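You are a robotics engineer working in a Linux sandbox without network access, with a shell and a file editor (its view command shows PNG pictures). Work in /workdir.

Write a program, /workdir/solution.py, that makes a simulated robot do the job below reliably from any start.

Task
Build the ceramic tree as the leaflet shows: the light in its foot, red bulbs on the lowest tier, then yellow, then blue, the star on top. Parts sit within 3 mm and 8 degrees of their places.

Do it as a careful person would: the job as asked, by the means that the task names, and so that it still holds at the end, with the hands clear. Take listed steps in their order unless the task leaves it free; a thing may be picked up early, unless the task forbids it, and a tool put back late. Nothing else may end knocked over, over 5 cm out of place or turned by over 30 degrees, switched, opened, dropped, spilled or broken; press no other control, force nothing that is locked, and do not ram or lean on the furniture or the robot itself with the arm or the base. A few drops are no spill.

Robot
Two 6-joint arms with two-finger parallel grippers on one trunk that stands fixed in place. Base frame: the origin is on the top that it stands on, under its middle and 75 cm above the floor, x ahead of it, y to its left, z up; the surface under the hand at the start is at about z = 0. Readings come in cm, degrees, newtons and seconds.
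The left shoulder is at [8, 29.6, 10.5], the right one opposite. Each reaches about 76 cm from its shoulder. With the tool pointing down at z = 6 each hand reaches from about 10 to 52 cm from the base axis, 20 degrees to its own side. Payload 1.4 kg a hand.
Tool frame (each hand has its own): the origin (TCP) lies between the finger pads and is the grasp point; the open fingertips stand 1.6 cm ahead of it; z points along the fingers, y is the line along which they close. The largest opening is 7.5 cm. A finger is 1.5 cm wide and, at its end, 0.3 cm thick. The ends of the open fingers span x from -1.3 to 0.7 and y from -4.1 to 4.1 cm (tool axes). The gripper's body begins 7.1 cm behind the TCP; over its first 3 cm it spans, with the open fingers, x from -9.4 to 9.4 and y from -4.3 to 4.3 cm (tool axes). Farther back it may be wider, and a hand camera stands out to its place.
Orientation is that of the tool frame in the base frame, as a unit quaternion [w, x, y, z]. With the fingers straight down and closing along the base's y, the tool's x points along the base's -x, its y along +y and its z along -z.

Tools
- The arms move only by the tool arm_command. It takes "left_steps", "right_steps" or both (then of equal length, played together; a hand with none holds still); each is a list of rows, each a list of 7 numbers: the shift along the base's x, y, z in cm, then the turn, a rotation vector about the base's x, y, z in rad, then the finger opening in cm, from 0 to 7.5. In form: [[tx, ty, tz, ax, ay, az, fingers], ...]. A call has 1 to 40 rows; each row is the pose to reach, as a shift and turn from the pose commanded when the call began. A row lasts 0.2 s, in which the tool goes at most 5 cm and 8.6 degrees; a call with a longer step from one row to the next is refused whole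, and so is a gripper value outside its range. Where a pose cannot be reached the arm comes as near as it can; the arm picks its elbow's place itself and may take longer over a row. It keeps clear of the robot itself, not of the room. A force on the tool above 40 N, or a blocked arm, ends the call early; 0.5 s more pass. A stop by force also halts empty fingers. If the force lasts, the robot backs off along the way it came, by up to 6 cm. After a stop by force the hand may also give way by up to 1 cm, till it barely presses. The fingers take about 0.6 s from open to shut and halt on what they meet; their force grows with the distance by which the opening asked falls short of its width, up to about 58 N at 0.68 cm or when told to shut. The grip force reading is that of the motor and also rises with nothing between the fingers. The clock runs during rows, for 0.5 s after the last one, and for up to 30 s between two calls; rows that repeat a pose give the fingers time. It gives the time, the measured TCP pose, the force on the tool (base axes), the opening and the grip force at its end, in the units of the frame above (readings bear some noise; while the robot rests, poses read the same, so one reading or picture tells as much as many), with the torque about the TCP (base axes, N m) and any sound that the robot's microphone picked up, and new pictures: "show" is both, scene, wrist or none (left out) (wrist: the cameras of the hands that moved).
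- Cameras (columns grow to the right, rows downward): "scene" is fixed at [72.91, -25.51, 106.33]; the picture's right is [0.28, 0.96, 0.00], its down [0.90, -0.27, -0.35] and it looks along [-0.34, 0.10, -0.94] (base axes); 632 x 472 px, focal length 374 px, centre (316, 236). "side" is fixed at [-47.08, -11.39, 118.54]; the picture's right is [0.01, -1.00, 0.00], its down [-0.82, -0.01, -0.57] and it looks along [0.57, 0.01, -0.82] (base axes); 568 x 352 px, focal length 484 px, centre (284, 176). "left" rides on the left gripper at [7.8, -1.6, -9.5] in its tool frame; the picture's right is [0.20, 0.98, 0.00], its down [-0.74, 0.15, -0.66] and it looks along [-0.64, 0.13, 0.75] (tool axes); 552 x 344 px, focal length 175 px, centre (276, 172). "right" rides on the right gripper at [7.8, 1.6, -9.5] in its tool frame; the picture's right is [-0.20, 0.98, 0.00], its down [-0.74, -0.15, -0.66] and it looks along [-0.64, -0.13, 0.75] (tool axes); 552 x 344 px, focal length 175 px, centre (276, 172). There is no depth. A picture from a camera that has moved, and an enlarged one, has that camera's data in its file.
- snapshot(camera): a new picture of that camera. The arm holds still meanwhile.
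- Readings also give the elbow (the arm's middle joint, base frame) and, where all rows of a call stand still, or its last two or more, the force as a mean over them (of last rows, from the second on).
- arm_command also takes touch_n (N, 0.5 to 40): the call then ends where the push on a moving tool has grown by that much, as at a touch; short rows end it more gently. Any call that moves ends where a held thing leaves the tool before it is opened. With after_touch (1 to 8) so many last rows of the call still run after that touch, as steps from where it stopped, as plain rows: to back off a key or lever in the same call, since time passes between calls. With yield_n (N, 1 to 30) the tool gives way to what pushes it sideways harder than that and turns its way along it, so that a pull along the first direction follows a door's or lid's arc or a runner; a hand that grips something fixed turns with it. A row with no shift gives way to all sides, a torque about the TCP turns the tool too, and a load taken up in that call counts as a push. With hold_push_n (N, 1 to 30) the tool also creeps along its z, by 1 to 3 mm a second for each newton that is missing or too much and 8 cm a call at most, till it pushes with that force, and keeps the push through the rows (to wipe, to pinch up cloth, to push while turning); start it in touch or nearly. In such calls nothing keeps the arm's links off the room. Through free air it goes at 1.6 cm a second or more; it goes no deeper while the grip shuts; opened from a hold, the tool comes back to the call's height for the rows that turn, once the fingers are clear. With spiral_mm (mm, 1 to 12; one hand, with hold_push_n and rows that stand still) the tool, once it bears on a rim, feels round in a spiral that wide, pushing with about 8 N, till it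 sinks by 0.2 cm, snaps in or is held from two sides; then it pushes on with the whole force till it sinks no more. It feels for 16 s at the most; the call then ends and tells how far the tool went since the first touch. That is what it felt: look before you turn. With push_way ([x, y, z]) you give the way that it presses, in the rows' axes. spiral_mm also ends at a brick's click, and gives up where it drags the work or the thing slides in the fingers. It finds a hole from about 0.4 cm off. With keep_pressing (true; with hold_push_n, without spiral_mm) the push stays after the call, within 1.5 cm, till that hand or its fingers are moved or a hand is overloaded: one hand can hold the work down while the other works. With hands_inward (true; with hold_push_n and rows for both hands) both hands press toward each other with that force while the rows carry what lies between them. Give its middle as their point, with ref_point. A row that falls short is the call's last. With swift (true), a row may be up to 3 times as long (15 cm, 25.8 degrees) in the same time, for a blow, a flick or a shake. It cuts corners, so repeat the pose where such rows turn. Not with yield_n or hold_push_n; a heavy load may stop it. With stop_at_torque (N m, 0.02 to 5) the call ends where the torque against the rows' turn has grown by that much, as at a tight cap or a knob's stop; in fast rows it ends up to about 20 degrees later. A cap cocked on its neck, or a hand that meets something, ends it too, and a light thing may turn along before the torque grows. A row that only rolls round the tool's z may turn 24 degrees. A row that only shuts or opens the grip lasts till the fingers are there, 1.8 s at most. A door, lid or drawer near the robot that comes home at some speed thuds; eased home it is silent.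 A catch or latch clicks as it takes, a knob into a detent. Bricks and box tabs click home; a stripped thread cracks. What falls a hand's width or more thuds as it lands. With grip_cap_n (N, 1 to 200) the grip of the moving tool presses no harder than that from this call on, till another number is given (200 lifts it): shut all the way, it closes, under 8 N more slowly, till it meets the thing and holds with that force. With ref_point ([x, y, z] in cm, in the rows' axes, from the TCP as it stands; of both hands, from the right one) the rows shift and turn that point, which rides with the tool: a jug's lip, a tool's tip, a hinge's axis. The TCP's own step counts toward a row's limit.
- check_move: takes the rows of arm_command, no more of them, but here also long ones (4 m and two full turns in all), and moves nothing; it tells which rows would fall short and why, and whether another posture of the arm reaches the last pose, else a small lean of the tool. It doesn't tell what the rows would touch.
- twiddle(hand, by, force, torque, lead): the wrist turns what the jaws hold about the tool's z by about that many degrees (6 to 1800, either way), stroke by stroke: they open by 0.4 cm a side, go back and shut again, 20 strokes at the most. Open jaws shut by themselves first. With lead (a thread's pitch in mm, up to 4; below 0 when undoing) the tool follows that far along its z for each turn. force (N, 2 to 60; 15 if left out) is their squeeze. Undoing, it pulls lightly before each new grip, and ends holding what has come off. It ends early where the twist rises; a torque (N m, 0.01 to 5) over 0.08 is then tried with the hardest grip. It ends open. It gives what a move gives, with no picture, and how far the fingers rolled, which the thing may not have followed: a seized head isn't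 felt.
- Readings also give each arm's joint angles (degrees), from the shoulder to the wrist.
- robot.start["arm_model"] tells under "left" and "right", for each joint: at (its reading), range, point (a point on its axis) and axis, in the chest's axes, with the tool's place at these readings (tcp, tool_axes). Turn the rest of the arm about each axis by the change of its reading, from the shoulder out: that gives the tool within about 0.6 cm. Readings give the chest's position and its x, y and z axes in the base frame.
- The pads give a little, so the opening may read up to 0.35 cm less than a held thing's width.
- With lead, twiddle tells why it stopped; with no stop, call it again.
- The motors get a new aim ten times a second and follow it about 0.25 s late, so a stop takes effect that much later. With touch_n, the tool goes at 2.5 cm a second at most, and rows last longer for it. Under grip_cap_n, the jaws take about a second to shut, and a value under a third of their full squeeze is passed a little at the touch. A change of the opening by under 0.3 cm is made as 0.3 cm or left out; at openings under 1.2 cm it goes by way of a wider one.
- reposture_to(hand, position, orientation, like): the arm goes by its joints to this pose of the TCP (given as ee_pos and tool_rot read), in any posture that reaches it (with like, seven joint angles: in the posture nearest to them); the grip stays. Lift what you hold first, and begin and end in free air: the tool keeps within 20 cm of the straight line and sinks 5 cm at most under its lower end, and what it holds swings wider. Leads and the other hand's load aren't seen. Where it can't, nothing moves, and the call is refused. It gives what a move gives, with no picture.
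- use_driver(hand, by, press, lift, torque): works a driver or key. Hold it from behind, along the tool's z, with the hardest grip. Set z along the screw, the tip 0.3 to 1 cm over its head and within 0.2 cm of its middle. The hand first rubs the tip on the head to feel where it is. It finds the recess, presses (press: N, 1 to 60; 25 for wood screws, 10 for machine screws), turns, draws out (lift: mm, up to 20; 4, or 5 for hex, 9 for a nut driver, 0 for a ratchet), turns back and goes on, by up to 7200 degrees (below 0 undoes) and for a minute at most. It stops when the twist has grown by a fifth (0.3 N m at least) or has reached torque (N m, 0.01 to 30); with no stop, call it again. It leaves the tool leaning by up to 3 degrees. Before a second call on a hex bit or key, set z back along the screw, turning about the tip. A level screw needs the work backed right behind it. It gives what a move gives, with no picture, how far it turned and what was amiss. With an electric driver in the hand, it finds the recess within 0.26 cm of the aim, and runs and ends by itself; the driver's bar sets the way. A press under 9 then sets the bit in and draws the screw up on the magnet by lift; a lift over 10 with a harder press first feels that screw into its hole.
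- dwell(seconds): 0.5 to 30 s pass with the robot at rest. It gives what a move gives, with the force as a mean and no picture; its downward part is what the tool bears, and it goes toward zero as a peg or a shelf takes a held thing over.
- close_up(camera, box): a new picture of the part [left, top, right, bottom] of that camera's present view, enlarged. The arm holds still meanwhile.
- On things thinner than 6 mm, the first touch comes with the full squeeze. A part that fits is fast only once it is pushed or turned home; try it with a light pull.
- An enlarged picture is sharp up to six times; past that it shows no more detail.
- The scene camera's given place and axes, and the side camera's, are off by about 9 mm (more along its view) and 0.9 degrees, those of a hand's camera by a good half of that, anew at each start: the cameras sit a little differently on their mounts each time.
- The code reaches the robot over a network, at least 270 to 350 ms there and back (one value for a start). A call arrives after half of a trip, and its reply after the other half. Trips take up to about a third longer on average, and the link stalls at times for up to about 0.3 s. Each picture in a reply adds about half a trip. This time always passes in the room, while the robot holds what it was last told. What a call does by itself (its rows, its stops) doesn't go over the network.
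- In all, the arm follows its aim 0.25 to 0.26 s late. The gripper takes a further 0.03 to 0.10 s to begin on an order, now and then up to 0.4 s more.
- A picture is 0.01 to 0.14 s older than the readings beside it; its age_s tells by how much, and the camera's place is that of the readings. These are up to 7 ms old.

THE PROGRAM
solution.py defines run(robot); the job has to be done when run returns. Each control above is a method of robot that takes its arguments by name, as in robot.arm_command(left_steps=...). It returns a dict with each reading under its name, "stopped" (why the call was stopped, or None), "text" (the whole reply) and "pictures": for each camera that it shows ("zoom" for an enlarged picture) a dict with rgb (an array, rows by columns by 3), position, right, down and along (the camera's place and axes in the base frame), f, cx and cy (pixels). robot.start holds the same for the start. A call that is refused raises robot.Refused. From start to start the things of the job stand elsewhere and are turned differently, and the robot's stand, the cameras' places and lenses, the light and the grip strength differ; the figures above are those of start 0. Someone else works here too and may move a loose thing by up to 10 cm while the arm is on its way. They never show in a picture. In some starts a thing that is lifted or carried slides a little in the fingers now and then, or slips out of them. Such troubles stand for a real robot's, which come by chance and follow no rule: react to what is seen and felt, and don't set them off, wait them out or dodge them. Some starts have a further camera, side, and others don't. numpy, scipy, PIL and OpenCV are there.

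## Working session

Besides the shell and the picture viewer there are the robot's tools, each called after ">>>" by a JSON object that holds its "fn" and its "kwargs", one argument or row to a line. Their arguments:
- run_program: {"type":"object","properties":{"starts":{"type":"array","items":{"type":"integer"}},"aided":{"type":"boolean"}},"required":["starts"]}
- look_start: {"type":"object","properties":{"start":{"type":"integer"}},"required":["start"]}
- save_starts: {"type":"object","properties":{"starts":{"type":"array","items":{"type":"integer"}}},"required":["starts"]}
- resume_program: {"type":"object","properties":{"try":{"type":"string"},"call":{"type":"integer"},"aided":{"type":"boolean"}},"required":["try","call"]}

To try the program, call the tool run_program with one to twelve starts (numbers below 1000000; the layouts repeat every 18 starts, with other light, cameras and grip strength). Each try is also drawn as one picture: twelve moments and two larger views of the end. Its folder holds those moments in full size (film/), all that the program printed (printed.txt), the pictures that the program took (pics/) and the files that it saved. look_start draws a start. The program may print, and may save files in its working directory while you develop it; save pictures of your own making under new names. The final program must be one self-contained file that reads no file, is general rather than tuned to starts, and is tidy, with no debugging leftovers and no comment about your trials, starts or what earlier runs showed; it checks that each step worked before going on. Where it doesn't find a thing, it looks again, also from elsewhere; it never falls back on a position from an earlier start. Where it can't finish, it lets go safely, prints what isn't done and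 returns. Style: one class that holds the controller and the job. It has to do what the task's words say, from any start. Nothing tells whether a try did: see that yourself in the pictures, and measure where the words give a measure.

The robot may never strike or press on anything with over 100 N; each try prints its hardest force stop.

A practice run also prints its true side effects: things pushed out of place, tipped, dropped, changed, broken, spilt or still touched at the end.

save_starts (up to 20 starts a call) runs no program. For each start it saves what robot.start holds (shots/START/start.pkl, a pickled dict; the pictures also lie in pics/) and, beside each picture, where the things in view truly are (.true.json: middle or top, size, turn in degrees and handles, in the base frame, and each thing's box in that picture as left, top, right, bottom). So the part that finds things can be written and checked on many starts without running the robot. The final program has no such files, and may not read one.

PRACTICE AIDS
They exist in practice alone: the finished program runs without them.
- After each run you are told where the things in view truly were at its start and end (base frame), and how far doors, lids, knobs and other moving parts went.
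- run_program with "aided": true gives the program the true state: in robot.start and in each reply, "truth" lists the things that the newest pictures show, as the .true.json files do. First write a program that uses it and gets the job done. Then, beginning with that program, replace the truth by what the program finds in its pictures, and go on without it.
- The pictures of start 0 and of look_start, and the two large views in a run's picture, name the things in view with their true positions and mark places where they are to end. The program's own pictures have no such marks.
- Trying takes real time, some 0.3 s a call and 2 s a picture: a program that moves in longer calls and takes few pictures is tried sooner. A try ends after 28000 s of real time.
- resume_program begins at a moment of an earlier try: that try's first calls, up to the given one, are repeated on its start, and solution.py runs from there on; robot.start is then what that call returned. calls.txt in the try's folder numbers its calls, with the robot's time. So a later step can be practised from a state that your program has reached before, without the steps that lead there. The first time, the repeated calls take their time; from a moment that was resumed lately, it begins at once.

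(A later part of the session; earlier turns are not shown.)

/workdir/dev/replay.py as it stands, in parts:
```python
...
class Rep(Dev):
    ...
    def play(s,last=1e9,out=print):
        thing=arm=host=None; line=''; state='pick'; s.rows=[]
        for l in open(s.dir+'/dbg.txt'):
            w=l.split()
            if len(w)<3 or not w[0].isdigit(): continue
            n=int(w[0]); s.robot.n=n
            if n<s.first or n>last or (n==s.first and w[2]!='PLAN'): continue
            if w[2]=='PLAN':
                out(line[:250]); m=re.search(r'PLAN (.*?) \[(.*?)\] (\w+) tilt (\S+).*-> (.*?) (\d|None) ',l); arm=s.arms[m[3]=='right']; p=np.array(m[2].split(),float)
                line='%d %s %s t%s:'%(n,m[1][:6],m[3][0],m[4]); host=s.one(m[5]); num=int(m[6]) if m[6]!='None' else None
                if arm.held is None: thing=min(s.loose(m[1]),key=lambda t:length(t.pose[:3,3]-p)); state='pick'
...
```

>>> {"fn": "run_program", "kwargs": {
  "starts": [18,19,21,22,25,26,27,28,29,30,31,32]
}}

```text
start 18: the program ran to its end; ended at 200 s after 128 calls; force stops 0; side effects: none; picture: runs/018_start18/film.png
truly, at the start (base frame, cm): tree foot middle [38.5, -22.3, 2.8], turned -45.0 degrees; battery light middle [36.5, -39.7, 1.3], turned -81.0 degrees; large tree tier middle [68.2, -40.9, 3.0], turned 154.0 degrees; red peg bulb middle [21.0, -17.1, 1.9], turned 170.0 degrees; red peg bulb middle [38.1, 12.9, 1.9], turned -68.0 degrees; red peg bulb middle [37.1, 2.8, 1.9], turned -63.0 degrees; red peg bulb middle [51.1, -35.5, 1.9], turned -108.0 degrees; medium tree tier middle [58.0, -24.0, 2.8], turned -45.0 degrees; yellow peg bulb middle [52.7, -10.8, 1.9], turned -172.0 degrees; yellow peg bulb middle [10.5, 5.4, 1.9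], turned 50.0 degrees; yellow peg bulb middle [44.3, -5.8, 1.9], turned -15.0 degrees; yellow peg bulb middle [48.9, -16.6, 1.9], turned -89.0 degrees; small tree tier middle [5.5, 11.3, 2.6], turned 46.0 degrees; blue peg bulb middle [46.8, -13.5, 1.9], turned -90.0 degrees; blue peg bulb middle [21.5, -25.0, 1.9], turned -109.0 degrees; blue peg bulb middle [50.2, -29.4, 1.9], turned -69.0 degrees
truly, at the end (base frame, cm): tree foot middle [38.5, -22.3, 2.8], turned -45.0 degrees; battery light middle [38.6, -22.2, 5.7], turned -81.0 degrees; large tree tier middle [50.2, -28.6, 5.1], turned -116.0 degrees; red peg bulb middle [21.0, -17.1, 1.9], turned 170.0 degrees; red peg bulb middle [38.1, 12.9, 1.9], turned -68.0 degrees; red peg bulb middle [37.1, 2.8, 1.9], turned -63.0 degrees; red peg bulb middle [51.1, -35.5, 1.9], turned -108.0 degrees; medium tree tier middle [58.6, -23.6, 2.8], turned -45.0 degrees; yellow peg bulb middle [52.7, -10.8, 1.9], turned -172.0 degrees; yellow peg bulb middle [10.5, 5.4, 1.9], turned 50.0 degrees; yellow peg bulb middle [44.3, -5.8, 1.9], turned -15.0 degrees; yellow peg bulb middle [48.9, -16.6, 1.9], turned -89.0 degrees; small tree tier middle [5.5, 11.3, 2.6], turned 46.0 degrees; blue peg bulb middle [46.8, -13.5, 1.9], turned -90.0 degrees; blue peg bulb middle [21.5, -25.0, 1.9], turned -109.0 degrees; blue peg bulb middle [52.2, -25.4, 0.6], turned -26.0 degrees
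Not done: 1 x large tier on the foot.
Not done: 4 x red bulb on the large tier.
Not done: 1 x medium tier on the large tier.
Not done: 4 x yellow bulb on the medium tier.
Not done: 1 x small tier on the medium tier.
Not done: 4 x blue bulb on the small tier.
Not done: 1 x tip on the small tier.
Not done: 1 x star on the tip.

start 19: the program ran to its end; ended at 519 s after 333 calls; force stops 0; side effects: none; picture: runs/018_start19/film.png
truly, at the start (base frame, cm): tree foot middle [28.4, -29.5, 2.8], turned 132.0 degrees; battery light middle [45.4, -35.7, 1.3], turned 43.0 degrees; large tree tier middle [51.4, -51.1, 3.0], turned 2.0 degrees; red peg bulb middle [24.7, 8.3, 1.9], turned 66.0 degrees; red peg bulb middle [43.2, -24.8, 1.9], turned -149.0 degrees; red peg bulb middle [8.4, 14.5, 1.9], turned -133.0 degrees; red peg bulb middle [39.3, -37.5, 1.9], turned 141.0 degrees; medium tree tier middle [58.5, -26.2, 2.8], turned -38.0 degrees; yellow peg bulb middle [51.4, -15.9, 1.9], turned 48.0 degrees; yellow peg bulb middle [33.2, 14.8, 1.9], turned 170.0 degrees; yellow peg bulb middle [9.7, -3.8, 1.9], turned -39.0 degrees; yellow peg bulb middle [30.7, 4.8, 1.9], turned 46.0 degrees; small tree tier middle [17.7, -22.2, 2.6], turned -46.0 degrees; blue peg bulb middle [38.3, -8.8, 1.9], turned 144.0 degrees; blue peg bulb middle [49.2, -9.1, 1.9], turned 18.0 degrees; blue peg bulb middle [42.6, -5.6, 1.9], turned 80.0 degrees
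truly, at the end (base frame, cm): tree foot middle [28.4, -29.5, 2.8], turned 132.0 degrees; battery light middle [28.3, -29.4, 5.7], turned 70.0 degrees; large tree tier middle [28.4, -29.5, 7.0], turned -49.0 degrees; red peg bulb middle [21.2, -29.0, 6.6], turned 179.0 degrees; red peg bulb middle [28.9, -22.4, 6.6], turned -164.0 degrees; medium tree tier middle [28.4, -29.4, 11.2], turned 41.0 degrees; yellow peg bulb middle [24.6, -25.2, 11.0], turned -17.0 degrees; yellow peg bulb middle [24.0, -33.3, 11.0], turned 169.0 degrees; yellow peg bulb middle [32.1, -33.8, 11.0], turned -103.0 degrees; yellow peg bulb middle [32.7, -25.6, 11.0], turned 27.0 degrees; small tree tier middle [17.8, -22.2, 2.6], turned -46.0 degrees; blue peg bulb middle [38.3, -8.8, 1.9], turned 144.0 degrees; blue peg bulb middle [49.2, -9.1, 1.9], turned 18.0 degrees; blue peg bulb middle [42.6, -5.6, 1.9], turned 80.0 degrees; blue peg bulb middle [34.7, -15.7, 1.9], turned -152.0 degrees; tree tip middle [34.6, 0.8, 2.6], turned -42.0 degrees
Not done: 1 x small tier on the medium tier.
Not done: 4 x blue bulb on the small tier.
Not done: 1 x tip on the small tier.
Not done: 1 x star on the tip.

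start 21: the program ran to its end; ended at 727 s after 467 calls; force stops 0; side effects: none; picture: runs/018_start21/film.png
truly, at the start (base frame, cm): tree foot middle [37.0, -24.8, 2.8], turned -131.0 degrees; battery light middle [33.6, -43.1, 1.3], turned -7.0 degrees; large tree tier middle [51.3, -45.7, 3.0], turned -157.0 degrees; red peg bulb middle [41.9, -11.5, 1.9], turned -163.0 degrees; red peg bulb middle [11.9, -0.2, 1.9], turned 138.0 degrees; red peg bulb middle [27.1, 9.6, 1.9], turned 48.0 degrees; red peg bulb middle [28.4, 2.9, 1.9], turned -96.0 degrees; medium tree tier middle [58.9, -28.6, 2.8], turned -49.0 degrees; yellow peg bulb middle [50.1, -21.6, 1.9], turned -51.0 degrees; yellow peg bulb middle [47.2, -7.5, 1.9], turned -109.0 degrees; yellow peg bulb middle [20.3, -18.8, 1.9], turned 44.0 degrees; yellow peg bulb middle [14.8, 0.1, 0.6], turned 43.0 degrees; small tree tier middle [12.1, 10.0, 2.6], turned -46.0 degrees; blue peg bulb middle [31.4, 16.4, 1.9], turned -127.0 degrees; blue peg bulb middle [24.9, 20.6, 1.9], turned 152.0 degrees; blue peg bulb middle [44.7, -13.6, 1.9], turned -56.0 degrees
truly, at the end (base frame, cm): tree foot middle [37.1, -24.8, 2.8], turned -131.0 degrees; battery light middle [37.0, -24.7, 5.7], turned -15.0 degrees; large tree tier middle [37.3, -44.4, 3.0], turned -30.0 degrees; red peg bulb middle [41.9, -11.5, 1.9], turned -163.0 degrees; red peg bulb middle [11.9, -0.2, 1.9], turned 138.0 degrees; red peg bulb middle [27.1, 9.6, 1.9], turned 48.0 degrees; red peg bulb middle [28.4, 2.9, 1.9], turned -96.0 degrees; medium tree tier middle [58.9, -28.6, 2.8], turned -49.0 degrees; yellow peg bulb middle [50.1, -21.6, 1.9], turned -51.0 degrees; yellow peg bulb middle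 [47.2, -7.5, 1.9], turned -109.0 degrees; yellow peg bulb middle [20.3, -18.8, 1.9], turned 44.0 degrees; yellow peg bulb middle [14.8, 0.1, 0.6], turned 43.0 degrees; small tree tier middle [12.1, 10.0, 2.6], turned -46.0 degrees; blue peg bulb middle [31.4, 16.4, 1.9], turned -127.0 degrees; blue peg bulb middle [27.0, -35.5, 1.9], turned -70.0 degrees; blue peg bulb middle [24.9, 20.6, 1.9], turned 152.0 degrees
Not done: 1 x large tier on the foot.
Not done: 4 x red bulb on the large tier.
Not done: 1 x medium tier on the large tier.
Not done: 4 x yellow bulb on the medium tier.
Not done: 1 x small tier on the medium tier.
Not done: 4 x blue bulb on the small tier.
Not done: 1 x tip on the small tier.
Not done: 1 x star on the tip.

start 22: the program ran to its end; ended at 720 s after 462 calls; force stops 0; side effects: none; picture: runs/018_start22/film.png
truly, at the start (base frame, cm): tree foot middle [37.7, -22.8, 2.8], turned -41.0 degrees; battery light middle [53.1, -13.4, 1.3], turned -25.0 degrees; large tree tier middle [51.3, -45.7, 3.0], turned -54.0 degrees; red peg bulb middle [33.4, -33.0, 1.9], turned -18.0 degrees; red peg bulb middle [44.2, -12.3, 1.9], turned -77.0 degrees; red peg bulb middle [48.0, -11.7, 1.9], turned 152.0 degrees; red peg bulb middle [46.7, -7.8, 1.9], turned 41.0 degrees; medium tree tier middle [59.6, -29.5, 2.8], turned -147.0 degrees; yellow peg bulb middle [39.8, -37.3, 1.9], turned -75.0 degrees; yellow peg bulb middle [29.4, -33.4, 1.9], turned 47.0 degrees; yellow peg bulb middle [40.1, -7.6, 1.9], turned 81.0 degrees; yellow peg bulb middle [19.4, -26.9, 1.9], turned 156.0 degrees; small tree tier middle [25.2, 16.8, 2.6], turned 35.0 degrees; blue peg bulb middle [27.8, 7.7, 1.9], turned -48.0 degrees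; blue peg bulb middle [48.0, -34.4, 1.9], turned -78.0 degrees; blue peg bulb middle [23.0, 3.9, 2.5], turned 123.0 degrees
truly, at the end (base frame, cm): tree foot middle [37.7, -22.8, 2.8], turned -41.0 degrees; battery light middle [37.6, -22.8, 5.7], turned -6.0 degrees; large tree tier middle [52.3, -43.7, 3.0], turned -104.0 degrees; red peg bulb middle [33.4, -33.0, 1.9], turned -18.0 degrees; red peg bulb middle [44.2, -12.3, 1.9], turned -77.0 degrees; red peg bulb middle [48.0, -11.7, 1.9], turned 152.0 degrees; red peg bulb middle [46.7, -7.8, 1.9], turned 41.0 degrees; medium tree tier middle [59.6, -29.5, 2.8], turned -147.0 degrees; yellow peg bulb middle [39.8, -37.3, 1.9], turned -75.0 degrees; yellow peg bulb middle [29.4, -33.4, 1.9], turned 47.0 degrees; yellow peg bulb middle [40.1, -7.6, 1.9], turned 81.0 degrees; yellow peg bulb middle [19.4, -26.9, 1.9], turned 156.0 degrees; small tree tier middle [25.2, 16.8, 2.6], turned 35.0 degrees; blue peg bulb middle [27.8, 7.7, 1.9], turned -48.0 degrees; blue peg bulb middle [48.0, -34.4, 1.9], turned -78.0 degrees; blue peg bulb middle [23.0, 3.9, 2.5], turned 123.0 degrees
Not done: 1 x large tier on the foot.
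Not done: 4 x red bulb on the large tier.
Not done: 1 x medium tier on the large tier.
Not done: 4 x yellow bulb on the medium tier.
Not done: 1 x small tier on the medium tier.
Not done: 4 x blue bulb on the small tier.
Not done: 1 x tip on the small tier.
Not done: 1 x star on the tip.

start 25: the program ran to its end; ended at 380 s after 249 calls; force stops 0; side effects: none; picture: runs/018_start25/film.png
truly, at the start (base frame, cm): tree foot middle [40.8, -19.0, 2.8], turned -49.0 degrees; battery light middle [50.9, -36.8, 1.3], turned 24.0 degrees; large tree tier middle [59.1, -46.4, 3.0], turned 136.0 degrees; red peg bulb middle [28.3, -29.9, 1.9], turned -18.0 degrees; red peg bulb middle [43.6, -0.8, 1.9], turned 104.0 degrees; red peg bulb middle [45.6, -8.9, 1.9], turned 126.0 degrees; medium tree tier middle [58.0, -24.0, 2.8], turned -45.0 degrees; yellow peg bulb middle [38.2, 3.8, 1.9], turned -95.0 degrees; yellow peg bulb middle [14.8, -29.4, 1.9], turned -110.0 degrees; yellow peg bulb middle [32.1, -36.2, 1.9], turned 27.0 degrees; yellow peg bulb middle [34.7, -3.4, 1.9], turned -125.0 degrees; small tree tier middle [16.2, 8.9, 2.6], turned 17.0 degrees; blue peg bulb middle [29.3, -21.9, 1.9], turned 173.0 degrees; blue peg bulb middle [45.4, -29.1, 1.9], turned 76.0 degrees; blue peg bulb middle [24.6, 5.1, 1.9], turned -121.0 degrees; blue peg bulb middle [49.4, -30.7, 1.9], turned -125.0 degrees
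truly, at the end (base frame, cm): tree foot middle [40.8, -19.0, 2.8], turned -49.0 degrees; battery light middle [40.7, -19.0, 5.7], turned 5.0 degrees; large tree tier middle [40.8, -19.0, 7.0], turned -139.0 degrees; red peg bulb middle [33.7, -18.4, 6.6], turned -52.0 degrees; red peg bulb middle [41.3, -11.8, 6.6], turned 129.0 degrees; red peg bulb middle [40.2, -26.1, 6.6], turned 167.0 degrees; medium tree tier middle [40.8, -19.0, 11.2], turned 42.0 degrees; yellow peg bulb middle [36.5, -22.8, 11.0], turned -114.0 degrees; yellow peg bulb middle [14.8, -29.4, 1.9], turned -110.0 degrees; yellow peg bulb middle [36.9, -14.7, 11.0], turned -22.0 degrees; yellow peg bulb middle [45.1, -15.1, 11.0], turned -142.0 degrees; small tree tier middle [16.2, 8.9, 2.6], turned 17.0 degrees; blue peg bulb middle [29.3, -21.9, 1.9], turned 173.0 degrees; blue peg bulb middle [45.4, -29.1, 1.9], turned 76.0 degrees; blue peg bulb middle [24.6, 5.1, 1.9], turned -121.0 degrees; blue peg bulb middle [49.4, -30.7, 1.9], turned -125.0 degrees
Not done: 1 x yellow bulb on the medium tier.
Not done: 1 x small tier on the medium tier.
Not done: 4 x blue bulb on the small tier.
Not done: 1 x tip on the small tier.
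Not done: 1 x star on the tip.

start 26: the program ran to its end; ended at 557 s after 351 calls; force stops 0; side effects: none; picture: runs/018_start26/film.png
truly, at the start (base frame, cm): tree foot middle [37.0, -32.8, 2.8], turned 59.0 degrees; battery light middle [15.2, -19.9, 1.3], turned 155.0 degrees; large tree tier middle [49.4, -50.0, 3.0], turned 62.0 degrees; red peg bulb middle [9.4, -6.3, 1.9], turned 146.0 degrees; red peg bulb middle [31.0, 5.0, 1.9], turned 130.0 degrees; red peg bulb middle [40.6, -8.7, 1.9], turned 105.0 degrees; red peg bulb middle [38.9, 0.1, 1.9], turned 59.0 degrees; medium tree tier middle [64.6, -37.6, 2.8], turned -175.0 degrees; yellow peg bulb middle [50.3, -22.3, 1.9], turned -47.0 degrees; yellow peg bulb middle [15.2, -10.8, 1.9], turned 178.0 degrees; yellow peg bulb middle [50.5, -9.4, 1.9], turned 110.0 degrees; yellow peg bulb middle [28.4, -25.9, 1.9], turned -75.0 degrees; small tree tier middle [10.7, 4.6, 2.6], turned -58.0 degrees; blue peg bulb middle [34.9, -17.7, 1.9], turned -16.0 degrees; blue peg bulb middle [32.1, -1.1, 1.9], turned 24.0 degrees; blue peg bulb middle [42.4, -4.8, 1.9], turned 30.0 degrees
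truly, at the end (base frame, cm): tree foot middle [37.0, -32.8, 2.8], turned 59.0 degrees; battery light middle [37.0, -32.8, 5.7], turned 123.0 degrees; large tree tier middle [37.0, -32.8, 7.0], turned 60.0 degrees; red peg bulb middle [35.2, -25.9, 6.6], turned -155.0 degrees; red peg bulb middle [30.1, -34.6, 6.6], turned 130.0 degrees; red peg bulb middle [38.9, -39.7, 6.6], turned 44.0 degrees; medium tree tier middle [37.1, -32.9, 11.2], turned 150.0 degrees; yellow peg bulb middle [26.1, -26.4, 0.6], turned -125.0 degrees; yellow peg bulb middle [15.2, -10.8, 1.9], turned 178.0 degrees; yellow peg bulb middle [50.5, -9.4, 1.9], turned 110.0 degrees; yellow peg bulb middle [28.4, -25.9, 1.9], turned -75.0 degrees; small tree tier middle [10.7, 4.6, 2.6], turned -58.0 degrees; blue peg bulb middle [34.9, -17.7, 1.9], turned -16.0 degrees; blue peg bulb middle [32.1, -1.1, 1.9], turned 24.0 degrees; blue peg bulb middle [42.4, -4.8, 1.9], turned 30.0 degrees; blue peg bulb middle [28.8, 23.6, 1.9], turned 69.0 degrees
Not done: 4 x yellow bulb on the medium tier.
Not done: 1 x small tier on the medium tier.
Not done: 4 x blue bulb on the small tier.
Not done: 1 x tip on the small tier.
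Not done: 1 x star on the tip.

start 27: the program ran to its end; ended at 802 s after 529 calls; force stops 0; side effects: none; picture: runs/018_start27/film.png
truly, at the start (base frame, cm): tree foot middle [36.8, -26.3, 2.8], turned -46.0 degrees; battery light middle [49.5, -36.5, 1.3], turned 110.0 degrees; large tree tier middle [56.4, -45.0, 3.0], turned -41.0 degrees; red peg bulb middle [20.8, 7.6, 1.9], turned -28.0 degrees; red peg bulb middle [30.4, 6.7, 1.9], turned -86.0 degrees; medium tree tier middle [58.0, -24.0, 2.8], turned -45.0 degrees; yellow peg bulb middle [30.3, -20.3, 1.9], turned -45.0 degrees; yellow peg bulb middle [50.9, -17.5, 1.9], turned -55.0 degrees; yellow peg bulb middle [9.5, -3.8, 1.9], turned -153.0 degrees; small tree tier middle [17.1, 19.1, 2.6], turned 177.0 degrees; blue peg bulb middle [30.4, -37.5, 1.9], turned -131.0 degrees; blue peg bulb middle [13.1, -1.9, 0.6], turned -139.0 degrees; blue peg bulb middle [45.5, -11.7, 1.9], turned 132.0 degrees; blue peg bulb middle [47.6, -16.0, 1.9], turned 91.0 degrees; tree tip middle [42.5, -4.5, 2.6], turned 30.0 degrees; gold star middle [19.9, -1.6, 3.3], turned 45.0 degrees
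truly, at the end (base frame, cm): tree foot middle [36.8, -26.3, 2.8], turned -46.0 degrees; battery light middle [36.8, -26.3, 5.7], turned 103.0 degrees; large tree tier middle [47.5, -39.8, 3.0], turned -15.0 degrees; red peg bulb middle [19.8, -22.8, 1.9], turned -140.0 degrees; red peg bulb middle [20.8, 7.6, 1.9], turned -28.0 degrees; red peg bulb middle [30.4, 6.7, 1.9], turned -86.0 degrees; medium tree tier middle [58.0, -24.0, 2.8], turned -45.0 degrees; yellow peg bulb middle [30.3, -20.3, 1.9], turned -45.0 degrees; yellow peg bulb middle [50.9, -17.5, 1.9], turned -55.0 degrees; yellow peg bulb middle [9.5, -3.8, 1.9], turned -153.0 degrees; yellow peg bulb middle [23.5, -26.9, 1.9], turned 127.0 degrees; small tree tier middle [17.1, 19.1, 2.6], turned 177.0 degrees; blue peg bulb middle [30.4, -37.5, 1.9], turned -131.0 degrees; blue peg bulb middle [13.1, -1.9, 0.6], turned -139.0 degrees; blue peg bulb middle [45.5, -11.7, 1.9], turned 132.0 degrees; blue peg bulb middle [47.6, -16.0, 1.9], turned 91.0 degrees
Not done: 1 x large tier on the foot.
Not done: 4 x red bulb on the large tier.
Not done: 1 x medium tier on the large tier.
Not done: 4 x yellow bulb on the medium tier.
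Not done: 1 x small tier on the medium tier.
Not done: 4 x blue bulb on the small tier.
Not done: 1 x tip on the small tier.
Not done: 1 x star on the tip.

start 28: the program ran to its end; ended at 298 s after 177 calls; force stops 0; side effects: none; picture: runs/018_start28/film.png
truly, at the start (base frame, cm): tree foot middle [15.2, -10.2, 2.8], turned 23.0 degrees; battery light middle [29.1, -3.3, 1.3], turned 110.0 degrees; large tree tier middle [44.0, -38.7, 3.0], turned -163.0 degrees; red peg bulb middle [45.5, 15.9, 1.9], turned 130.0 degrees; red peg bulb middle [44.3, 1.3, 1.9], turned 42.0 degrees; red peg bulb middle [38.1, -0.8, 1.9], turned 130.0 degrees; red peg bulb middle [48.8, 12.4, 1.9], turned -137.0 degrees; medium tree tier middle [42.0, -16.9, 2.8], turned -94.0 degrees; yellow peg bulb middle [20.3, 12.7, 1.9], turned -167.0 degrees; yellow peg bulb middle [46.6, 27.0, 0.6], turned -139.0 degrees; yellow peg bulb middle [39.5, 47.4, 1.9], turned 144.0 degrees; small tree tier middle [50.0, 41.3, 2.6], turned -62.0 degrees; blue peg bulb middle [35.3, -5.6, 1.9], turned -70.0 degrees; blue peg bulb middle [45.1, -3.7, 1.9], turned 59.0 degrees; blue peg bulb middle [33.7, 30.5, 1.9], turned -2.0 degrees; blue peg bulb middle [46.1, 21.3, 1.9], turned 31.0 degrees
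truly, at the end (base frame, cm): tree foot middle [15.2, -10.2, 2.8], turned 23.0 degrees; battery light middle [15.3, -10.3, 5.7], turned 58.0 degrees; large tree tier middle [15.2, -10.3, 7.0], turned -156.0 degrees; red peg bulb middle [45.6, 16.0, 1.9], turned 130.0 degrees; red peg bulb middle [44.3, 1.3, 1.9], turned 42.0 degrees; medium tree tier middle [42.0, -16.9, 2.8], turned -94.0 degrees; yellow peg bulb middle [20.3, 12.7, 1.9], turned -167.0 degrees; yellow peg bulb middle [46.6, 27.0, 0.6], turned -139.0 degrees; yellow peg bulb middle [39.5, 47.4, 1.9], turned 144.0 degrees; yellow peg bulb middle [24.8, -22.8, 1.9], turned -119.0 degrees; small tree tier middle [50.0, 41.3, 2.6], turned -62.0 degrees; blue peg bulb middle [45.1, -3.7, 1.9], turned 59.0 degrees; blue peg bulb middle [33.7, 30.5, 1.9], turned -2.0 degrees; blue peg bulb middle [46.1, 21.3, 1.9], turned 31.0 degrees; tree tip middle [11.8, 9.8, 2.6], turned 38.0 degrees; gold star middle [33.7, 23.3, 3.3], turned 1.0 degrees
Not done: 2 x red bulb on the large tier.
Not done: 1 x medium tier on the large tier.
Not done: 4 x yellow bulb on the medium tier.
Not done: 1 x small tier on the medium tier.
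Not done: 4 x blue bulb on the small tier.
Not done: 1 x tip on the small tier.
Not done: 1 x star on the tip.

start 29: the program ran to its end; ended at 262 s after 168 calls; force stops 0; side effects: none; picture: runs/018_start29/film.png
truly, at the start (base frame, cm): tree foot middle [39.4, -21.0, 2.8], turned -44.0 degrees; battery light middle [50.9, -18.3, 1.3], turned 126.0 degrees; large tree tier middle [57.3, -49.7, 3.0], turned -55.0 degrees; red peg bulb middle [22.3, -20.3, 1.9], turned -162.0 degrees; red peg bulb middle [44.3, -11.3, 1.9], turned 123.0 degrees; red peg bulb middle [30.6, -27.5, 1.9], turned 172.0 degrees; red peg bulb middle [26.7, -38.6, 1.9], turned 120.0 degrees; medium tree tier middle [58.0, -27.4, 2.8], turned -44.0 degrees; yellow peg bulb middle [32.0, 7.7, 1.9], turned 66.0 degrees; yellow peg bulb middle [23.6, 15.8, 1.9], turned -140.0 degrees; yellow peg bulb middle [47.8, -41.6, 1.9], turned 105.0 degrees; yellow peg bulb middle [26.4, 1.8, 1.9], turned 21.0 degrees; small tree tier middle [12.9, 6.8, 2.6], turned -70.0 degrees; blue peg bulb middle [1.5, -8.4, 1.9], turned -85.0 degrees; blue peg bulb middle [28.2, 18.4, 1.9], turned -45.0 degrees; blue peg bulb middle [21.9, -29.1, 1.9], turned 56.0 degrees
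truly, at the end (base frame, cm): tree foot middle [39.4, -21.0, 2.8], turned -44.0 degrees; battery light middle [39.6, -21.1, 5.9], turned 147.0 degrees; large tree tier middle [41.0, -21.3, 8.4], turned -9.0 degrees; red peg bulb middle [22.3, -20.3, 1.9], turned -162.0 degrees; red peg bulb middle [44.3, -11.3, 1.9], turned 123.0 degrees; red peg bulb middle [30.6, -27.5, 1.9], turned 172.0 degrees; red peg bulb middle [26.7, -38.6, 1.9], turned 120.0 degrees; medium tree tier middle [58.0, -27.4, 2.8], turned -44.0 degrees; yellow peg bulb middle [32.0, 7.7, 1.9], turned 66.0 degrees; yellow peg bulb middle [23.6, 15.8, 1.9], turned -140.0 degrees; yellow peg bulb middle [47.8, -41.6, 1.9], turned 105.0 degrees; yellow peg bulb middle [26.4, 1.8, 1.9], turned 21.0 degrees; small tree tier middle [12.9, 6.8, 2.6], turned -70.0 degrees; blue peg bulb middle [1.5, -8.4, 1.9], turned -85.0 degrees; blue peg bulb middle [28.2, 18.4, 1.9], turned -45.0 degrees; blue peg bulb middle [21.9, -29.1, 1.9], turned 56.0 degrees
Not done: 1 x large tier on the foot.
Not done: 4 x red bulb on the large tier.
Not done: 1 x medium tier on the large tier.
Not done: 4 x yellow bulb on the medium tier.
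Not done: 1 x small tier on the medium tier.
Not done: 4 x blue bulb on the small tier.
Not done: 1 x tip on the small tier.
Not done: 1 x star on the tip.

start 30: the program ran to its end; ended at 873 s after 544 calls; force stops 0; side effects: none; picture: runs/018_start30/film.png
truly, at the start (base frame, cm): tree foot middle [37.7, -2.2, 2.8], turned -97.0 degrees; battery light middle [40.7, -35.6, 1.3], turned -92.0 degrees; large tree tier middle [23.8, -37.6, 3.0], turned 54.0 degrees; red peg bulb middle [20.3, -5.7, 1.9], turned 82.0 degrees; red peg bulb middle [18.4, 0.9, 1.9], turned 91.0 degrees; red peg bulb middle [11.5, -3.4, 1.9], turned 87.0 degrees; red peg bulb middle [11.0, -10.9, 1.9], turned 54.0 degrees; medium tree tier middle [43.9, -18.8, 2.8], turned -89.0 degrees; yellow peg bulb middle [23.3, 29.1, 1.9], turned -152.0 degrees; yellow peg bulb middle [14.9, 2.9, 1.9], turned 62.0 degrees; yellow peg bulb middle [40.5, 17.2, 1.9], turned -52.0 degrees; yellow peg bulb middle [48.3, 22.3, 1.9], turned 114.0 degrees; small tree tier middle [24.4, 40.6, 2.6], turned -54.0 degrees; blue peg bulb middle [24.9, 20.9, 1.9], turned -159.0 degrees; blue peg bulb middle [23.7, -11.8, 1.9], turned 168.0 degrees; blue peg bulb middle [41.6, 40.3, 1.9], turned 21.0 degrees
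truly, at the end (base frame, cm): tree foot middle [37.7, -2.2, 2.8], turned -96.0 degrees; battery light middle [37.6, -2.1, 5.7], turned 21.0 degrees; large tree tier middle [37.7, -2.3, 7.0], turned 84.0 degrees; red peg bulb middle [33.2, 3.3, 6.6], turned 28.0 degrees; medium tree tier middle [37.6, -2.2, 11.2], turned -96.0 degrees; yellow peg bulb middle [43.4, -2.8, 11.0], turned -173.0 degrees; yellow peg bulb middle [37.0, -7.9, 11.0], turned 41.0 degrees; yellow peg bulb middle [38.2, 3.5, 11.0], turned -117.0 degrees; yellow peg bulb middle [31.9, -1.6, 11.0], turned 63.0 degrees; small tree tier middle [37.6, -2.1, 15.0], turned -6.0 degrees; blue peg bulb middle [38.5, -33.5, 0.6], turned 3.0 degrees; blue peg bulb middle [34.1, -4.9, 15.0], turned -134.0 degrees; blue peg bulb middle [41.6, 40.3, 1.9], turned 21.0 degrees; blue peg bulb middle [34.8, 1.4, 15.0], turned 152.0 degrees; tree tip middle [46.6, 12.1, 2.6], turned 177.0 degrees; gold star middle [33.0, 24.8, 3.3], turned 0.0 degrees
Not done: 2 x blue bulb on the small tier.
Not done: 1 x tip on the small tier.
Not done: 1 x star on the tip.

start 31: the program ran to its end; ended at 349 s after 220 calls; force stops 0; side effects: none; picture: runs/018_start31/film.png
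truly, at the start (base frame, cm): tree foot middle [31.5, -3.0, 2.8], turned -90.0 degrees; battery light middle [41.9, -2.4, 1.3], turned -151.0 degrees; large tree tier middle [32.9, -35.8, 3.0], turned -80.0 degrees; red peg bulb middle [11.6, 20.0, 1.9], turned -134.0 degrees; red peg bulb middle [44.5, 17.3, 1.9], turned 68.0 degrees; red peg bulb middle [19.1, -4.2, 1.9], turned -114.0 degrees; red peg bulb middle [47.1, 24.7, 1.9], turned -115.0 degrees; medium tree tier middle [33.7, -19.4, 2.8], turned -86.0 degrees; yellow peg bulb middle [45.7, 29.8, 1.9], turned -154.0 degrees; yellow peg bulb middle [47.7, -3.3, 1.9], turned 120.0 degrees; yellow peg bulb middle [50.0, -12.9, 1.9], turned -86.0 degrees; yellow peg bulb middle [46.6, 21.2, 1.9], turned 145.0 degrees; small tree tier middle [25.1, 44.7, 2.6], turned 64.0 degrees; blue peg bulb middle [25.3, 32.0, 1.9], turned 152.0 degrees; blue peg bulb middle [44.2, 13.3, 1.9], turned 47.0 degrees; blue peg bulb middle [35.3, 28.0, 0.6], turned 0.0 degrees
truly, at the end (base frame, cm): tree foot middle [31.5, -3.0, 2.8], turned -90.0 degrees; battery light middle [31.5, -3.0, 5.7], turned -34.0 degrees; large tree tier middle [31.5, -3.0, 7.0], turned 0.0 degrees; red peg bulb middle [32.7, 11.3, 2.6], turned -89.0 degrees; red peg bulb middle [26.4, -8.0, 6.6], turned -23.0 degrees; red peg bulb middle [26.5, 2.1, 6.6], turned -100.0 degrees; red peg bulb middle [36.6, 1.9, 6.6], turned -135.0 degrees; medium tree tier middle [33.7, -19.4, 2.8], turned -86.0 degrees; yellow peg bulb middle [45.7, 29.8, 1.9], turned -154.0 degrees; yellow peg bulb middle [47.7, -3.3, 1.9], turned 120.0 degrees; yellow peg bulb middle [50.0, -12.9, 1.9], turned -86.0 degrees; small tree tier middle [25.1, 44.7, 2.6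], turned 64.0 degrees; blue peg bulb middle [25.3, 32.0, 1.9], turned 152.0 degrees; blue peg bulb middle [35.3, 28.0, 0.6], turned 0.0 degrees; blue peg bulb middle [33.5, 35.7, 1.9], turned -57.0 degrees; tree tip middle [13.7, 9.7, 2.6], turned -48.0 degrees
Not done: 1 x red bulb on the large tier.
Not done: 1 x medium tier on the large tier.
Not done: 4 x yellow bulb on the medium tier.
Not done: 1 x small tier on the medium tier.
Not done: 4 x blue bulb on the small tier.
Not done: 1 x tip on the small tier.
Not done: 1 x star on the tip.

start 32: the program ran to its end; ended at 578 s after 359 calls; force stops 0; side effects: none; picture: runs/018_start32/film.png
truly, at the start (base frame, cm): tree foot middle [36.0, -25.9, 2.8], turned -46.0 degrees; large tree tier middle [50.9, -52.7, 3.0], turned -72.0 degrees; red peg bulb middle [18.8, -15.7, 1.9], turned 113.0 degrees; red peg bulb middle [26.5, 3.3, 1.9], turned 44.0 degrees; red peg bulb middle [22.6, 5.0, 1.9], turned -72.0 degrees; red peg bulb middle [37.9, 1.8, 1.9], turned 127.0 degrees; medium tree tier middle [56.8, -24.0, 2.8], turned -42.0 degrees; yellow peg bulb middle [39.4, -14.6, 1.9], turned -139.0 degrees; yellow peg bulb middle [7.2, -3.0, 1.9], turned 27.0 degrees; yellow peg bulb middle [43.0, -42.2, 1.9], turned 129.0 degrees; yellow peg bulb middle [20.2, -23.1, 1.9], turned -59.0 degrees; small tree tier middle [17.3, 9.7, 2.6], turned -38.0 degrees; blue peg bulb middle [45.7, -29.7, 1.9], turned 150.0 degrees; blue peg bulb middle [33.0, 10.3, 1.9], turned -116.0 degrees; blue peg bulb middle [11.8, 0.1, 1.9], turned -163.0 degrees; blue peg bulb middle [37.2, 18.5, 1.9], turned 64.0 degrees
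truly, at the end (base frame, cm): tree foot middle [36.0, -25.9, 2.8], turned -46.0 degrees; battery light middle [36.0, -25.8, 5.7], turned 117.0 degrees; large tree tier middle [36.1, -25.8, 7.0], turned -46.0 degrees; red peg bulb middle [36.0, -33.0, 6.6], turned -6.0 degrees; red peg bulb middle [28.9, -25.7, 6.6], turned 58.0 degrees; red peg bulb middle [36.2, -18.7, 6.6], turned -42.0 degrees; red peg bulb middle [43.2, -26.0, 6.6], turned 52.0 degrees; medium tree tier middle [36.0, -25.8, 11.2], turned 44.0 degrees; yellow peg bulb middle [40.2, -21.8, 11.0], turned -143.0 degrees; yellow peg bulb middle [40.0, -29.9, 11.0], turned -33.0 degrees; yellow peg bulb middle [31.9, -29.8, 11.0], turned 125.0 degrees; yellow peg bulb middle [32.1, -21.6, 11.0], turned -179.0 degrees; small tree tier middle [36.0, -25.7, 15.0], turned -46.0 degrees; blue peg bulb middle [45.5, -29.7, 1.9], turned 150.0 degrees; blue peg bulb middle [31.6, -25.7, 15.0], turned -160.0 degrees; blue peg bulb middle [40.5, -25.8, 15.0], turned 61.0 degrees
Not done: 1 x blue bulb on the small tier.
Not done: 1 x tip on the small tier.
Not done: 1 x star on the tip.
```

```bash
cd /workdir; cat > dev/mis.py <<'E'
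"""mis.py RUN [starts] : the mishaps of each try, with the leg in which they came"""
import sys,glob,re
for d in sorted(glob.glob('/workdir/runs/%03d_start*'%int(sys.argv[1])),key=lambda d:int(d.split('start')[1])):
    n=int(d.split('start')[1])
    if sys.argv[2:] and str(n) not in sys.argv[2:]: continue
    out=[]; last=None; end=''
    for l in open(d+'/dbg.txt'):
        w=l.split()
        if len(w)<3 or not w[0].isdigit():
            if 'Error' in l: out.append('EXC '+l.strip()[:80])
            continue
        if w[2]=='MISHAP':
            m=re.sub(r'\b(the|has|is|does|its|RuntimeError) ','',' '.join(w[4:]))[:52]
            if m==last: out[-1]+='+'
            else: out.append('%s:%s%s'%(w[0],'' if w[3]=='advance' else w[3]+' ',m))
            last=m
        if w[2]=='PLAN' and '-> table' in l or '-> board' in l: out.append(w[0]+':relay '+w[3]); last=None
        if w[2]=='END': end=w[0]
    print('%d(L%d) n=%s'%(n,n%18,end),' | '.join(out))
E
python3 dev/mis.py 18
```

```text
18(L0) n=128 119:large tier not go into place | 124:right hand not see work | 124:LookupError no large tier can be brought to place++ | 125:<lambda> right arm was stopped: stopped in row 16 (right hand
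19(L1) n=333 156:right arm not come to aim | 302:right arm falls short | 303:relay small | 316:left arm no free route | 317:relay small | 317:left arm no free route | 318:relay small | 318:left arm no free route | 319:relay small | 319:left arm no free route | 320:relay small | 320:left arm no free route | 321:relay small | 321:left arm no free route | 322:relay small | 322:left arm no free route | 323:relay small | 323:left arm no free route | 324:relay small | 324:left arm no free route | 325:relay small | 325:left arm no free route | 326:relay small | 326:left arm no free route | 327:relay small | 327:left arm no free route | 328:relay small | 328:left arm no free route | 329:relay small | 329:set_aside left arm no free route
21(L3) n=467 103:large tier not go into place+ | 149:relay large | 200:large tier not go into place | 201:relay large | 254:large tier not go into place | 255:relay large | 314:large tier not go into place | 315:relay large | 376:large tier not go into place | 377:relay large | 405:right hand not see work | 405:relay large | 457:large tier not go into place | 458:relay large
22(L4) n=462 149:large tier not go into place+ | 191:relay large | 221:right arm was stopped: stopped in row 5 (right hand) | 270:large tier not go into place+ | 310:relay large | 367:large tier not go into place | 368:relay large | 421:large tier not go into place | 422:relay large | 452:right hand not see work | 452:relay large
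25(L7) n=249 248:LookupError no yellow bulb can be brought to place++
26(L8) n=351 311:yellow bulb not go into place+ | 347:relay yellow | 347:yellow bulb cannot be put down as it held | 347:relay yellow | 347:yellow bulb cannot be put down as it held | 347:relay yellow | 347:yellow bulb cannot be put down as it held | 347:relay yellow | 347:yellow bulb cannot be put down as it held | 347:relay yellow | 347:yellow bulb cannot be put down as it held | 347:relay yellow | 347:yellow bulb cannot be put down as it held | 347:relay yellow | 347:yellow bulb cannot be put down as it held | 347:relay yellow | 347:yellow bulb cannot be put down as it held | 347:relay yellow | 347:yellow bulb cannot be put down as it held | 347:relay yellow | 347:yellow bulb cannot be put down as it held | 347:relay yellow | 347:yellow bulb cannot be put down as it held | 347:relay yellow | 347:yellow bulb cannot be put down as it held | 347:relay yellow | 347:set_aside yellow bulb cannot be put down as it held | 348:<lambda> right arm was stopped: stopped in row 14 (right hand
27(L9) n=529 72:light not go into place+ | 100:relay light | 178:large tier not go into place+ | 212:relay large | 267:large tier not go into place | 268:relay large | 315:large tier not go into place | 316:relay large | 363:large tier not go into place | 364:relay large | 412:large tier not go into place | 413:relay large | 469:large tier not go into place | 470:relay large | 519:large tier not go into place | 520:relay large
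28(L10) n=177 173:left arm no free route+ | 173:relay red | 173:red bulb cannot be put down as it held | 173:relay red | 173:red bulb cannot be put down as it held | 173:relay red | 173:red bulb cannot be put down as it held | 173:relay red | 173:red bulb cannot be put down as it held | 173:relay red | 173:red bulb cannot be put down as it held | 173:relay red | 173:red bulb cannot be put down as it held | 173:relay red | 173:red bulb cannot be put down as it held | 173:relay red | 173:red bulb cannot be put down as it held | 173:relay red | 173:red bulb cannot be put down as it held | 173:relay red | 173:red bulb cannot be put down as it held | 173:relay red | 173:red bulb cannot be put down as it held | 173:relay red | 173:red bulb cannot be put down as it held | 173:relay red | 173:set_aside red bulb cannot be put down as it held
29(L11) n=168 64:large tier not where it was | 116:large tier not go into place | 163:right hand lost sight of work | 164:LookupError no large tier can be brought to place+ | 165:<lambda> right arm was stopped: stopped in row 16 (right hand
30(L12) n=544 113:light not go into place | 246:right hand not see work | 502:blue bulb not go into place+ | 540:relay blue | 540:blue bulb cannot be put down as it held | 540:relay blue | 540:blue bulb cannot be put down as it held | 540:relay blue | 540:blue bulb cannot be put down as it held | 540:relay blue | 540:blue bulb cannot be put down as it held | 540:relay blue | 540:blue bulb cannot be put down as it held | 540:relay blue | 540:blue bulb cannot be put down as it held | 540:relay blue | 540:blue bulb cannot be put down as it held | 540:relay blue | 540:blue bulb cannot be put down as it held | 540:relay blue | 540:blue bulb cannot be put down as it held | 540:relay blue | 540:blue bulb cannot be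 put down as it held | 540:relay blue | 540:blue bulb cannot be put down as it held | 540:relay blue | 540:blue bulb cannot be put down as it held | 540:relay blue | 540:set_aside blue bulb cannot be put down as it held | 541:<lambda> right arm was stopped: stopped in row 16 (right hand
31(L13) n=220 167:relay red | 215:red bulb not go into place | 216:relay red | 216:red bulb cannot be put down as it held | 216:relay red | 216:red bulb cannot be put down as it held | 216:relay red | 216:red bulb cannot be put down as it held | 216:relay red | 216:red bulb cannot be put down as it held | 216:relay red | 216:red bulb cannot be put down as it held | 216:relay red | 216:red bulb cannot be put down as it held | 216:relay red | 216:red bulb cannot be put down as it held | 216:relay red | 216:red bulb cannot be put down as it held | 216:relay red | 216:red bulb cannot be put down as it held | 216:relay red | 216:red bulb cannot be put down as it held | 216:relay red | 216:red bulb cannot be put down as it held | 216:relay red | 216:red bulb cannot be put down as it held | 216:relay red | 216:red bulb cannot be put down as it held | 216:relay red | 216:set_aside red bulb cannot be put down as it held | 217:<lambda> left arm was stopped: stopped in row 14 (left hand):
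32(L14) n=359 355:blue bulb cannot be put down as it held+ | 355:relay blue | 355:blue bulb cannot be put down as it held | 355:relay blue | 355:blue bulb cannot be put down as it held | 355:relay blue | 355:blue bulb cannot be put down as it held | 355:relay blue | 355:blue bulb cannot be put down as it held | 355:relay blue | 355:blue bulb cannot be put down as it held | 355:relay blue | 355:blue bulb cannot be put down as it held | 355:relay blue | 355:blue bulb cannot be put down as it held | 355:relay blue | 355:blue bulb cannot be put down as it held | 355:relay blue | 355:blue bulb cannot be put down as it held | 355:relay blue | 355:blue bulb cannot be put down as it held | 355:relay blue | 355:blue bulb cannot be put down as it held | 355:relay blue | 355:blue bulb cannot be put down as it held | 355:relay blue | 355:set_aside blue bulb cannot be put down as it held
```

```bash
cd /workdir; sed -i "s/if w\[2\]=='PLAN' and '-> table' in l or '-> board' in l: out.append(w\[0\]+':relay '+w\[3\]); last=None/if w[2]=='PLAN' and ('-> table' in l or '-> board' in l) and not (len(out)>1 and 'relay' in out[-2] and out[-1].split(':')[0]==w[0]): out.append(w[0]+':relay '+w[3])/" dev/mis.py; cat > dev/seg.sh <<'E'
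#!/bin/bash
# seg.sh RUN START from to [width] [filter]
awk -v a=$3 -v b=$4 '$1>=a && $1<=b' /workdir/runs/$(printf %03d $1)_start$2/dbg.txt | grep -E "${6:-.}" | sed -E 's/^ *([0-9]+) +[0-9]+ +/\1 /; s/ +/ /g; s/\[ /[/g; s/ \]/]/g; s/ [0-9.]+s$//' | cut -c1-${5:-150}
E
bash dev/seg.sh 18 21 45 104 170
```

```text
45 route right [35.7 -24.5 12.1] [11. 8. 95. 69. 0. -0.] miss [-0.13 -0.11 0.11]
46 pic right f339 foot:0.89/2 light:0.93/0 large:0.85/1 medium:0.82/0 yellow:1.00/0 yellow:1.00/1 red:1.00/0 blue:1.00/0
47 alight [0.06 0.21 -3.72] miss [0.16 0.02 0.07] F [0. 0. -0.] w 2.87
48 pic right f509 foot:0.84/0 light:1.00/0 medium:0.90/0 red:1.00/0
49 alight [-0.19 -0. -0.08] miss [-0.02 -0.01 -0.06] F [0. 0. -0.] w 2.87
50 pic right f523 foot:0.84/1 light:0.96/0 medium:0.89/0 red:1.00/0
50 REL aligned [-0.03 0.04 1.58] tilt [0. -0.02] yaw -0.2 sd [0.04 0.02 0.05] host [35.83 -24.42 -0.01] ht 0.0
51 slide [0. -0. -1.78] miss [-0. 0.03 0.5] F [1. -1. 7.] w 2.87
51 REL down [-0.03 0.07 0.3] tilt [-0.07 0.02] yaw -0.1 sd [0.09 0.06 0.08] host [35.83 -24.42 -0.01] ht 0.0
52 release -> 4.55 [-0.03 -0.22 0.02]
53 slide [0. 0. 3.3] miss [0.1 -0.02 -0.07] F [-1. -1. -0.] w 4.55
54 pic right f679 light:0.99/1 foot:0.79/1 red:1.00/0
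54 REL released [-0.07 0.06 0.13] tilt [0.04 -0.05] yaw -0.0 sd [0.07 0.03 0.1] host [35.83 -24.42 -0.01] ht 0.0
54 PLAN large tier [50.3 -45.2 -0.] right tilt 22 cost 3.4 -> foot 0 [35.8 -24.4 4.]
55 route right [50. -45.7 12.5] [-22. 37. 55. 72. -15. -43.] miss [-0.18 -0.42 0.43]
56 pic right f174 large:0.93/1 medium:0.84/0 yellow:1.00/0
57 slide [0.17 0.33 -4.91] miss [-0.09 0.3 -0.55] F [1. 0. -1.] w 5.16
58 pic right f282 large:0.90/4 medium:0.80/0
59 slide [0.17 -0.14 0.65] miss [0.15 -0.1 0.42] F [-2. 2. -1.] w 5.16
60 pic right f281 large:0.91/2 medium:0.80/0
61 slide [-0.21 0.01 -0.5] miss [0.04 0.05 -0.29] F [1. 1. -0.] w 5.16
62 pic right f280 large:0.90/0 medium:0.82/0
63 slide [-0.02 -0.07 -1.17] miss [0.02 -0.04 0.02] F [2. -1. 1.] w 5.16
64 pic right f274 large:0.93/2 medium:0.81/0
65 grip -> 3.57 37.3
66 slide [-0. 0. 6.] miss [-0.24 0.02 -0.71] F [-3. 1. -4.] w 3.57
67 pic right f273 large:0.92/0 medium:0.81/0
68 route right [27.6 -14.3 15.8] [37. -12. 106. 64. 0. -1.] miss [-0.32 -0.16 0.1]
69 pic right f174 large:0.90/0 foot:0.91/0 medium:0.73/0 small:0.81/1 star:1.00/0 light:1.00/0 red:1.00/0 board:0.84/0
70 route right [35.8 -24.4 15.9] [8. -3. 99. 65. -11. -27.] miss [0.05 0.04 0.19]
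71 pic right f215 large:0.92/0 medium:0.86/0 tip:0.85/1 red:1.00/0 board:0.95/1
72 alight [-0.06 -0.07 -3.78] miss [0.04 0. -0.25] F [1. 0. -2.] w 3.57
73 pic right f273 large:0.92/0 medium:0.83/3 tip:0.86/0 yellow:1.00/0 board:0.74/2
74 alight [-0.05 0.08 0.25] miss [-0.05 -0.06 -0.08] F [1. 0. -2.] w 3.57
75 pic right f273 large:0.92/0 medium:0.83/0 tip:0.87/0 yellow:1.00/0 board:0.87/1
75 REL aligned [-0.09 -0.06 1.98] tilt [0.22 -0.23] yaw -0.2 sd [0.05 0.04 0.05] host [35.86 -24.42 -0.] ht 0.0
76 slide [0. 0. -2.18] miss [-0.1 0.09 1.62] F [-2. -2. 11.] w 3.57
76 REL down [-0.01 0.05 1.43] tilt [-1.22 0.65] yaw -0.2 sd [0.09 0.07 0.09] host [35.86 -24.42 -0.] ht 0.0
77 slide [0. 0. 1.2] miss [-0.07 -0.02 -0.84] F [-1. -0. -4.] w 3.57
78 alight [0.23 -0.01 0.27] miss [0.14 0.12 0.41] F [1. 1. -2.] w 3.57
79 pic right f273 large:0.92/0 medium:0.83/0 tip:0.87/0 yellow:0.92/0 board:0.80/1
80 alight [-0.15 -0.11 -0.43] miss [0.08 0.02 -0.17] F [1. 0. -2.] w 3.57
81 pic right f271 large:0.94/0 medium:0.83/1 tip:0.88/0 yellow:1.00/0 board:0.79/1
81 REL aligned [0.03 0.09 1.88] tilt [-0.07 -0.15] yaw 0.1 sd [0.05 0.04 0.05] host [35.87 -24.42 -0.] ht 0.0
82 slide [0. 0. -2.08] miss [-0.12 -0.05 1.61] F [-1. -1. 8.] w 3.57
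82 REL down [0.04 0.06 1.42] tilt [-1.12 0.47] yaw 0.1 sd [0.09 0.06 0.09] host [35.87 -24.42 -0.] ht 0.0
83 slide [-0. -0. 1.2] miss [-0.05 0.07 -0.79] F [-1. -0. -3.] w 3.57
84 alight [0.11 -0.14 0.22] miss [-0.06 -0.05 0.07] F [2. 0. -3.] w 3.57
85 pic right f271 large:0.92/0 medium:0.84/1 tip:0.85/0 yellow:1.00/0 board:0.79/1
86 alight [0.05 0.09 -0.07] miss [0.03 -0.02 -0.08] F [1. -1. -2.] w 3.57
87 pic right f269 large:0.94/0 medium:0.83/0 tip:0.88/0 yellow:1.00/0 board:0.79/1
87 REL aligned [-0.04 -0.06 1.97] tilt [0.29 -0.03] yaw -0.0 sd [0.05 0.04 0.05] host [35.89 -24.42 -0.] ht 0.0
88 slide [0. -0. -2.17] miss [-0.09 0. 1.62] F [-1. -1. 10.] w 3.57
88 REL down [-0.01 -0.03 1.43] tilt [-0.79 0.41] yaw -0.1 sd [0.09 0.07 0.09] host [35.89 -24.42 -0.] ht 0.0
89 slide [0. -0. 1.2] miss [-0.01 0.02 -0.62] F [-1. 0. -3.] w 3.57
90 alight [0.13 0.14 0.04] miss [-0.01 0.01 0.12] F [2. 0. -2.] w 3.57
91 pic right f269 large:0.92/0 medium:0.84/0 tip:0.86/0 yellow:1.00/0 board:0.81/1
91 REL aligned [-0.08 0.04 2.17] tilt [0.73 -0.23] yaw 0.2 sd [0.06 0.04 0.06] host [35.89 -24.42 -0.] ht 0.0
92 slide [0. 0. -2.37] miss [0.01 0.1 1.58] F [-2. -1. 9.] w 3.57
92 REL down [0.11 0.2 1.38] tilt [-0.9 0.31] yaw -0.3 sd [0.1 0.07 0.1] host [35.89 -24.42 -0.] ht 0.0
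93 slide [-0. 0. 1.2] miss [0.04 0.04 -0.85] F [0. -0. -4.] w 3.57
94 alight [-0.18 -0.02 0.32] miss [0.1 0.01 0.36] F [2. 0. -2.] w 3.57
95 pic right f268 large:0.97/0 medium:0.80/0 tip:0.86/1 board:0.96/1
96 alight [-0.11 0.01 -0.37] miss [-0.18 -0.07 -0.17] F [1. -0. -2.] w 3.57
97 pic right f267 large:0.96/0 medium:0.81/1 tip:0.87/0 yellow:1.00/0 board:0.82/0
98 alight [0.18 0.09 0.19] miss [0.14 0. 0.13] F [1. -1. -2.] w 3.57
99 pic right f267 large:0.96/0 medium:0.84/0 tip:0.86/0 board:0.96/1
100 alight [-0.16 0.02 -0.15] miss [0.04 0.02 0.03] F [0. 1. -2.] w 3.57
101 pic right f267 large:0.95/0 medium:0.81/0 tip:0.86/0 board:0.96/1
101 REL aligned [-0.1 0.2 2.08] tilt [0. -0.13] yaw -0.2 sd [0.05 0.04 0.05] host [35.91 -24.42 -0.] ht 0.0
102 slide [0. 0. -2.28] miss [-0.05 0.1 1.6] F [-2. -0. 9.] w 3.57
102 REL down [0.04 0.31 1.41] tilt [-1.46 0.84] yaw -0.5 sd [0.09 0.07 0.09] host [35.91 -24.42 -0.] ht 0.0
103 slide [-0. 0. 1.2] miss [-0.09 -0.07 -0.3] F [-0. 0. -3.] w 3.57
103 MISHAP advance RuntimeError the large tier does not go into its place
104 slide [0. 0. 4.] miss [0.07 0.02 0.07] F [-2. -0. -4.] w 3.57
104 PLAN large tier [36. -24.2 10.4] right tilt 22 cost 1.1 -> foot 0 [35.9 -24.4 4.]
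```

```bash
cd /workdir; export OMP_NUM_THREADS=1; for s in 18 21 22 27 29 19; do grep -E "^ *[0-9]+ +[0-9]+ +(foot|large tier) " runs/018_start$s/dbg.txt | tail -2 | cut -c12-100 | tr '\n' ' '; echo; done; python3 dev/ov.py 18:21 2 700 46 54 69 75 > /dev/null
```

```text
    foot [ 39.34 -21.97  -0.01] yaw -26 tilt 0.0 seen 30 sd [0.62 0.39 0.51] 
    foot [ 35.84 -24.43   0.  ] yaw 36 tilt 0.0 seen 48 sd [11.42  0.09  0.06]     large tier [ 36.11 -44.08   0.  ] yaw -30 tilt 0.2 seen 162 sd [0.4  0.1  0.09] 
    foot [ 37.45 -22.87   0.01] yaw 34 tilt 0.1 seen 51 sd [11.91  0.12  0.08]     large tier [ 51.99 -44.02  -0.  ] yaw -15 tilt 0.1 seen 88 sd [0.43 0.09 0.08] 
    large tier [ 47.95 -39.91   0.  ] yaw -15 tilt 0.1 seen 170 sd [0.36 0.07 0.07]     foot [ 37.16 -26.23   0.01] yaw 25 tilt 0.1 seen 79 sd [0.3  0.08 0.06] 
    foot [ 39.6  -21.09  -0.01] yaw -9 tilt 0.0 seen 47 sd [0.6  0.41 0.49] 
    large tier [ 27.68 -29.8    4.01] yaw -49 tilt 0.3 seen 55 sd [0.35 0.38 0.48]     foot [ 27.67 -29.8    0.  ] yaw -49 tilt 0.2 seen 33 sd [0.49 0.38 0.48] 
```

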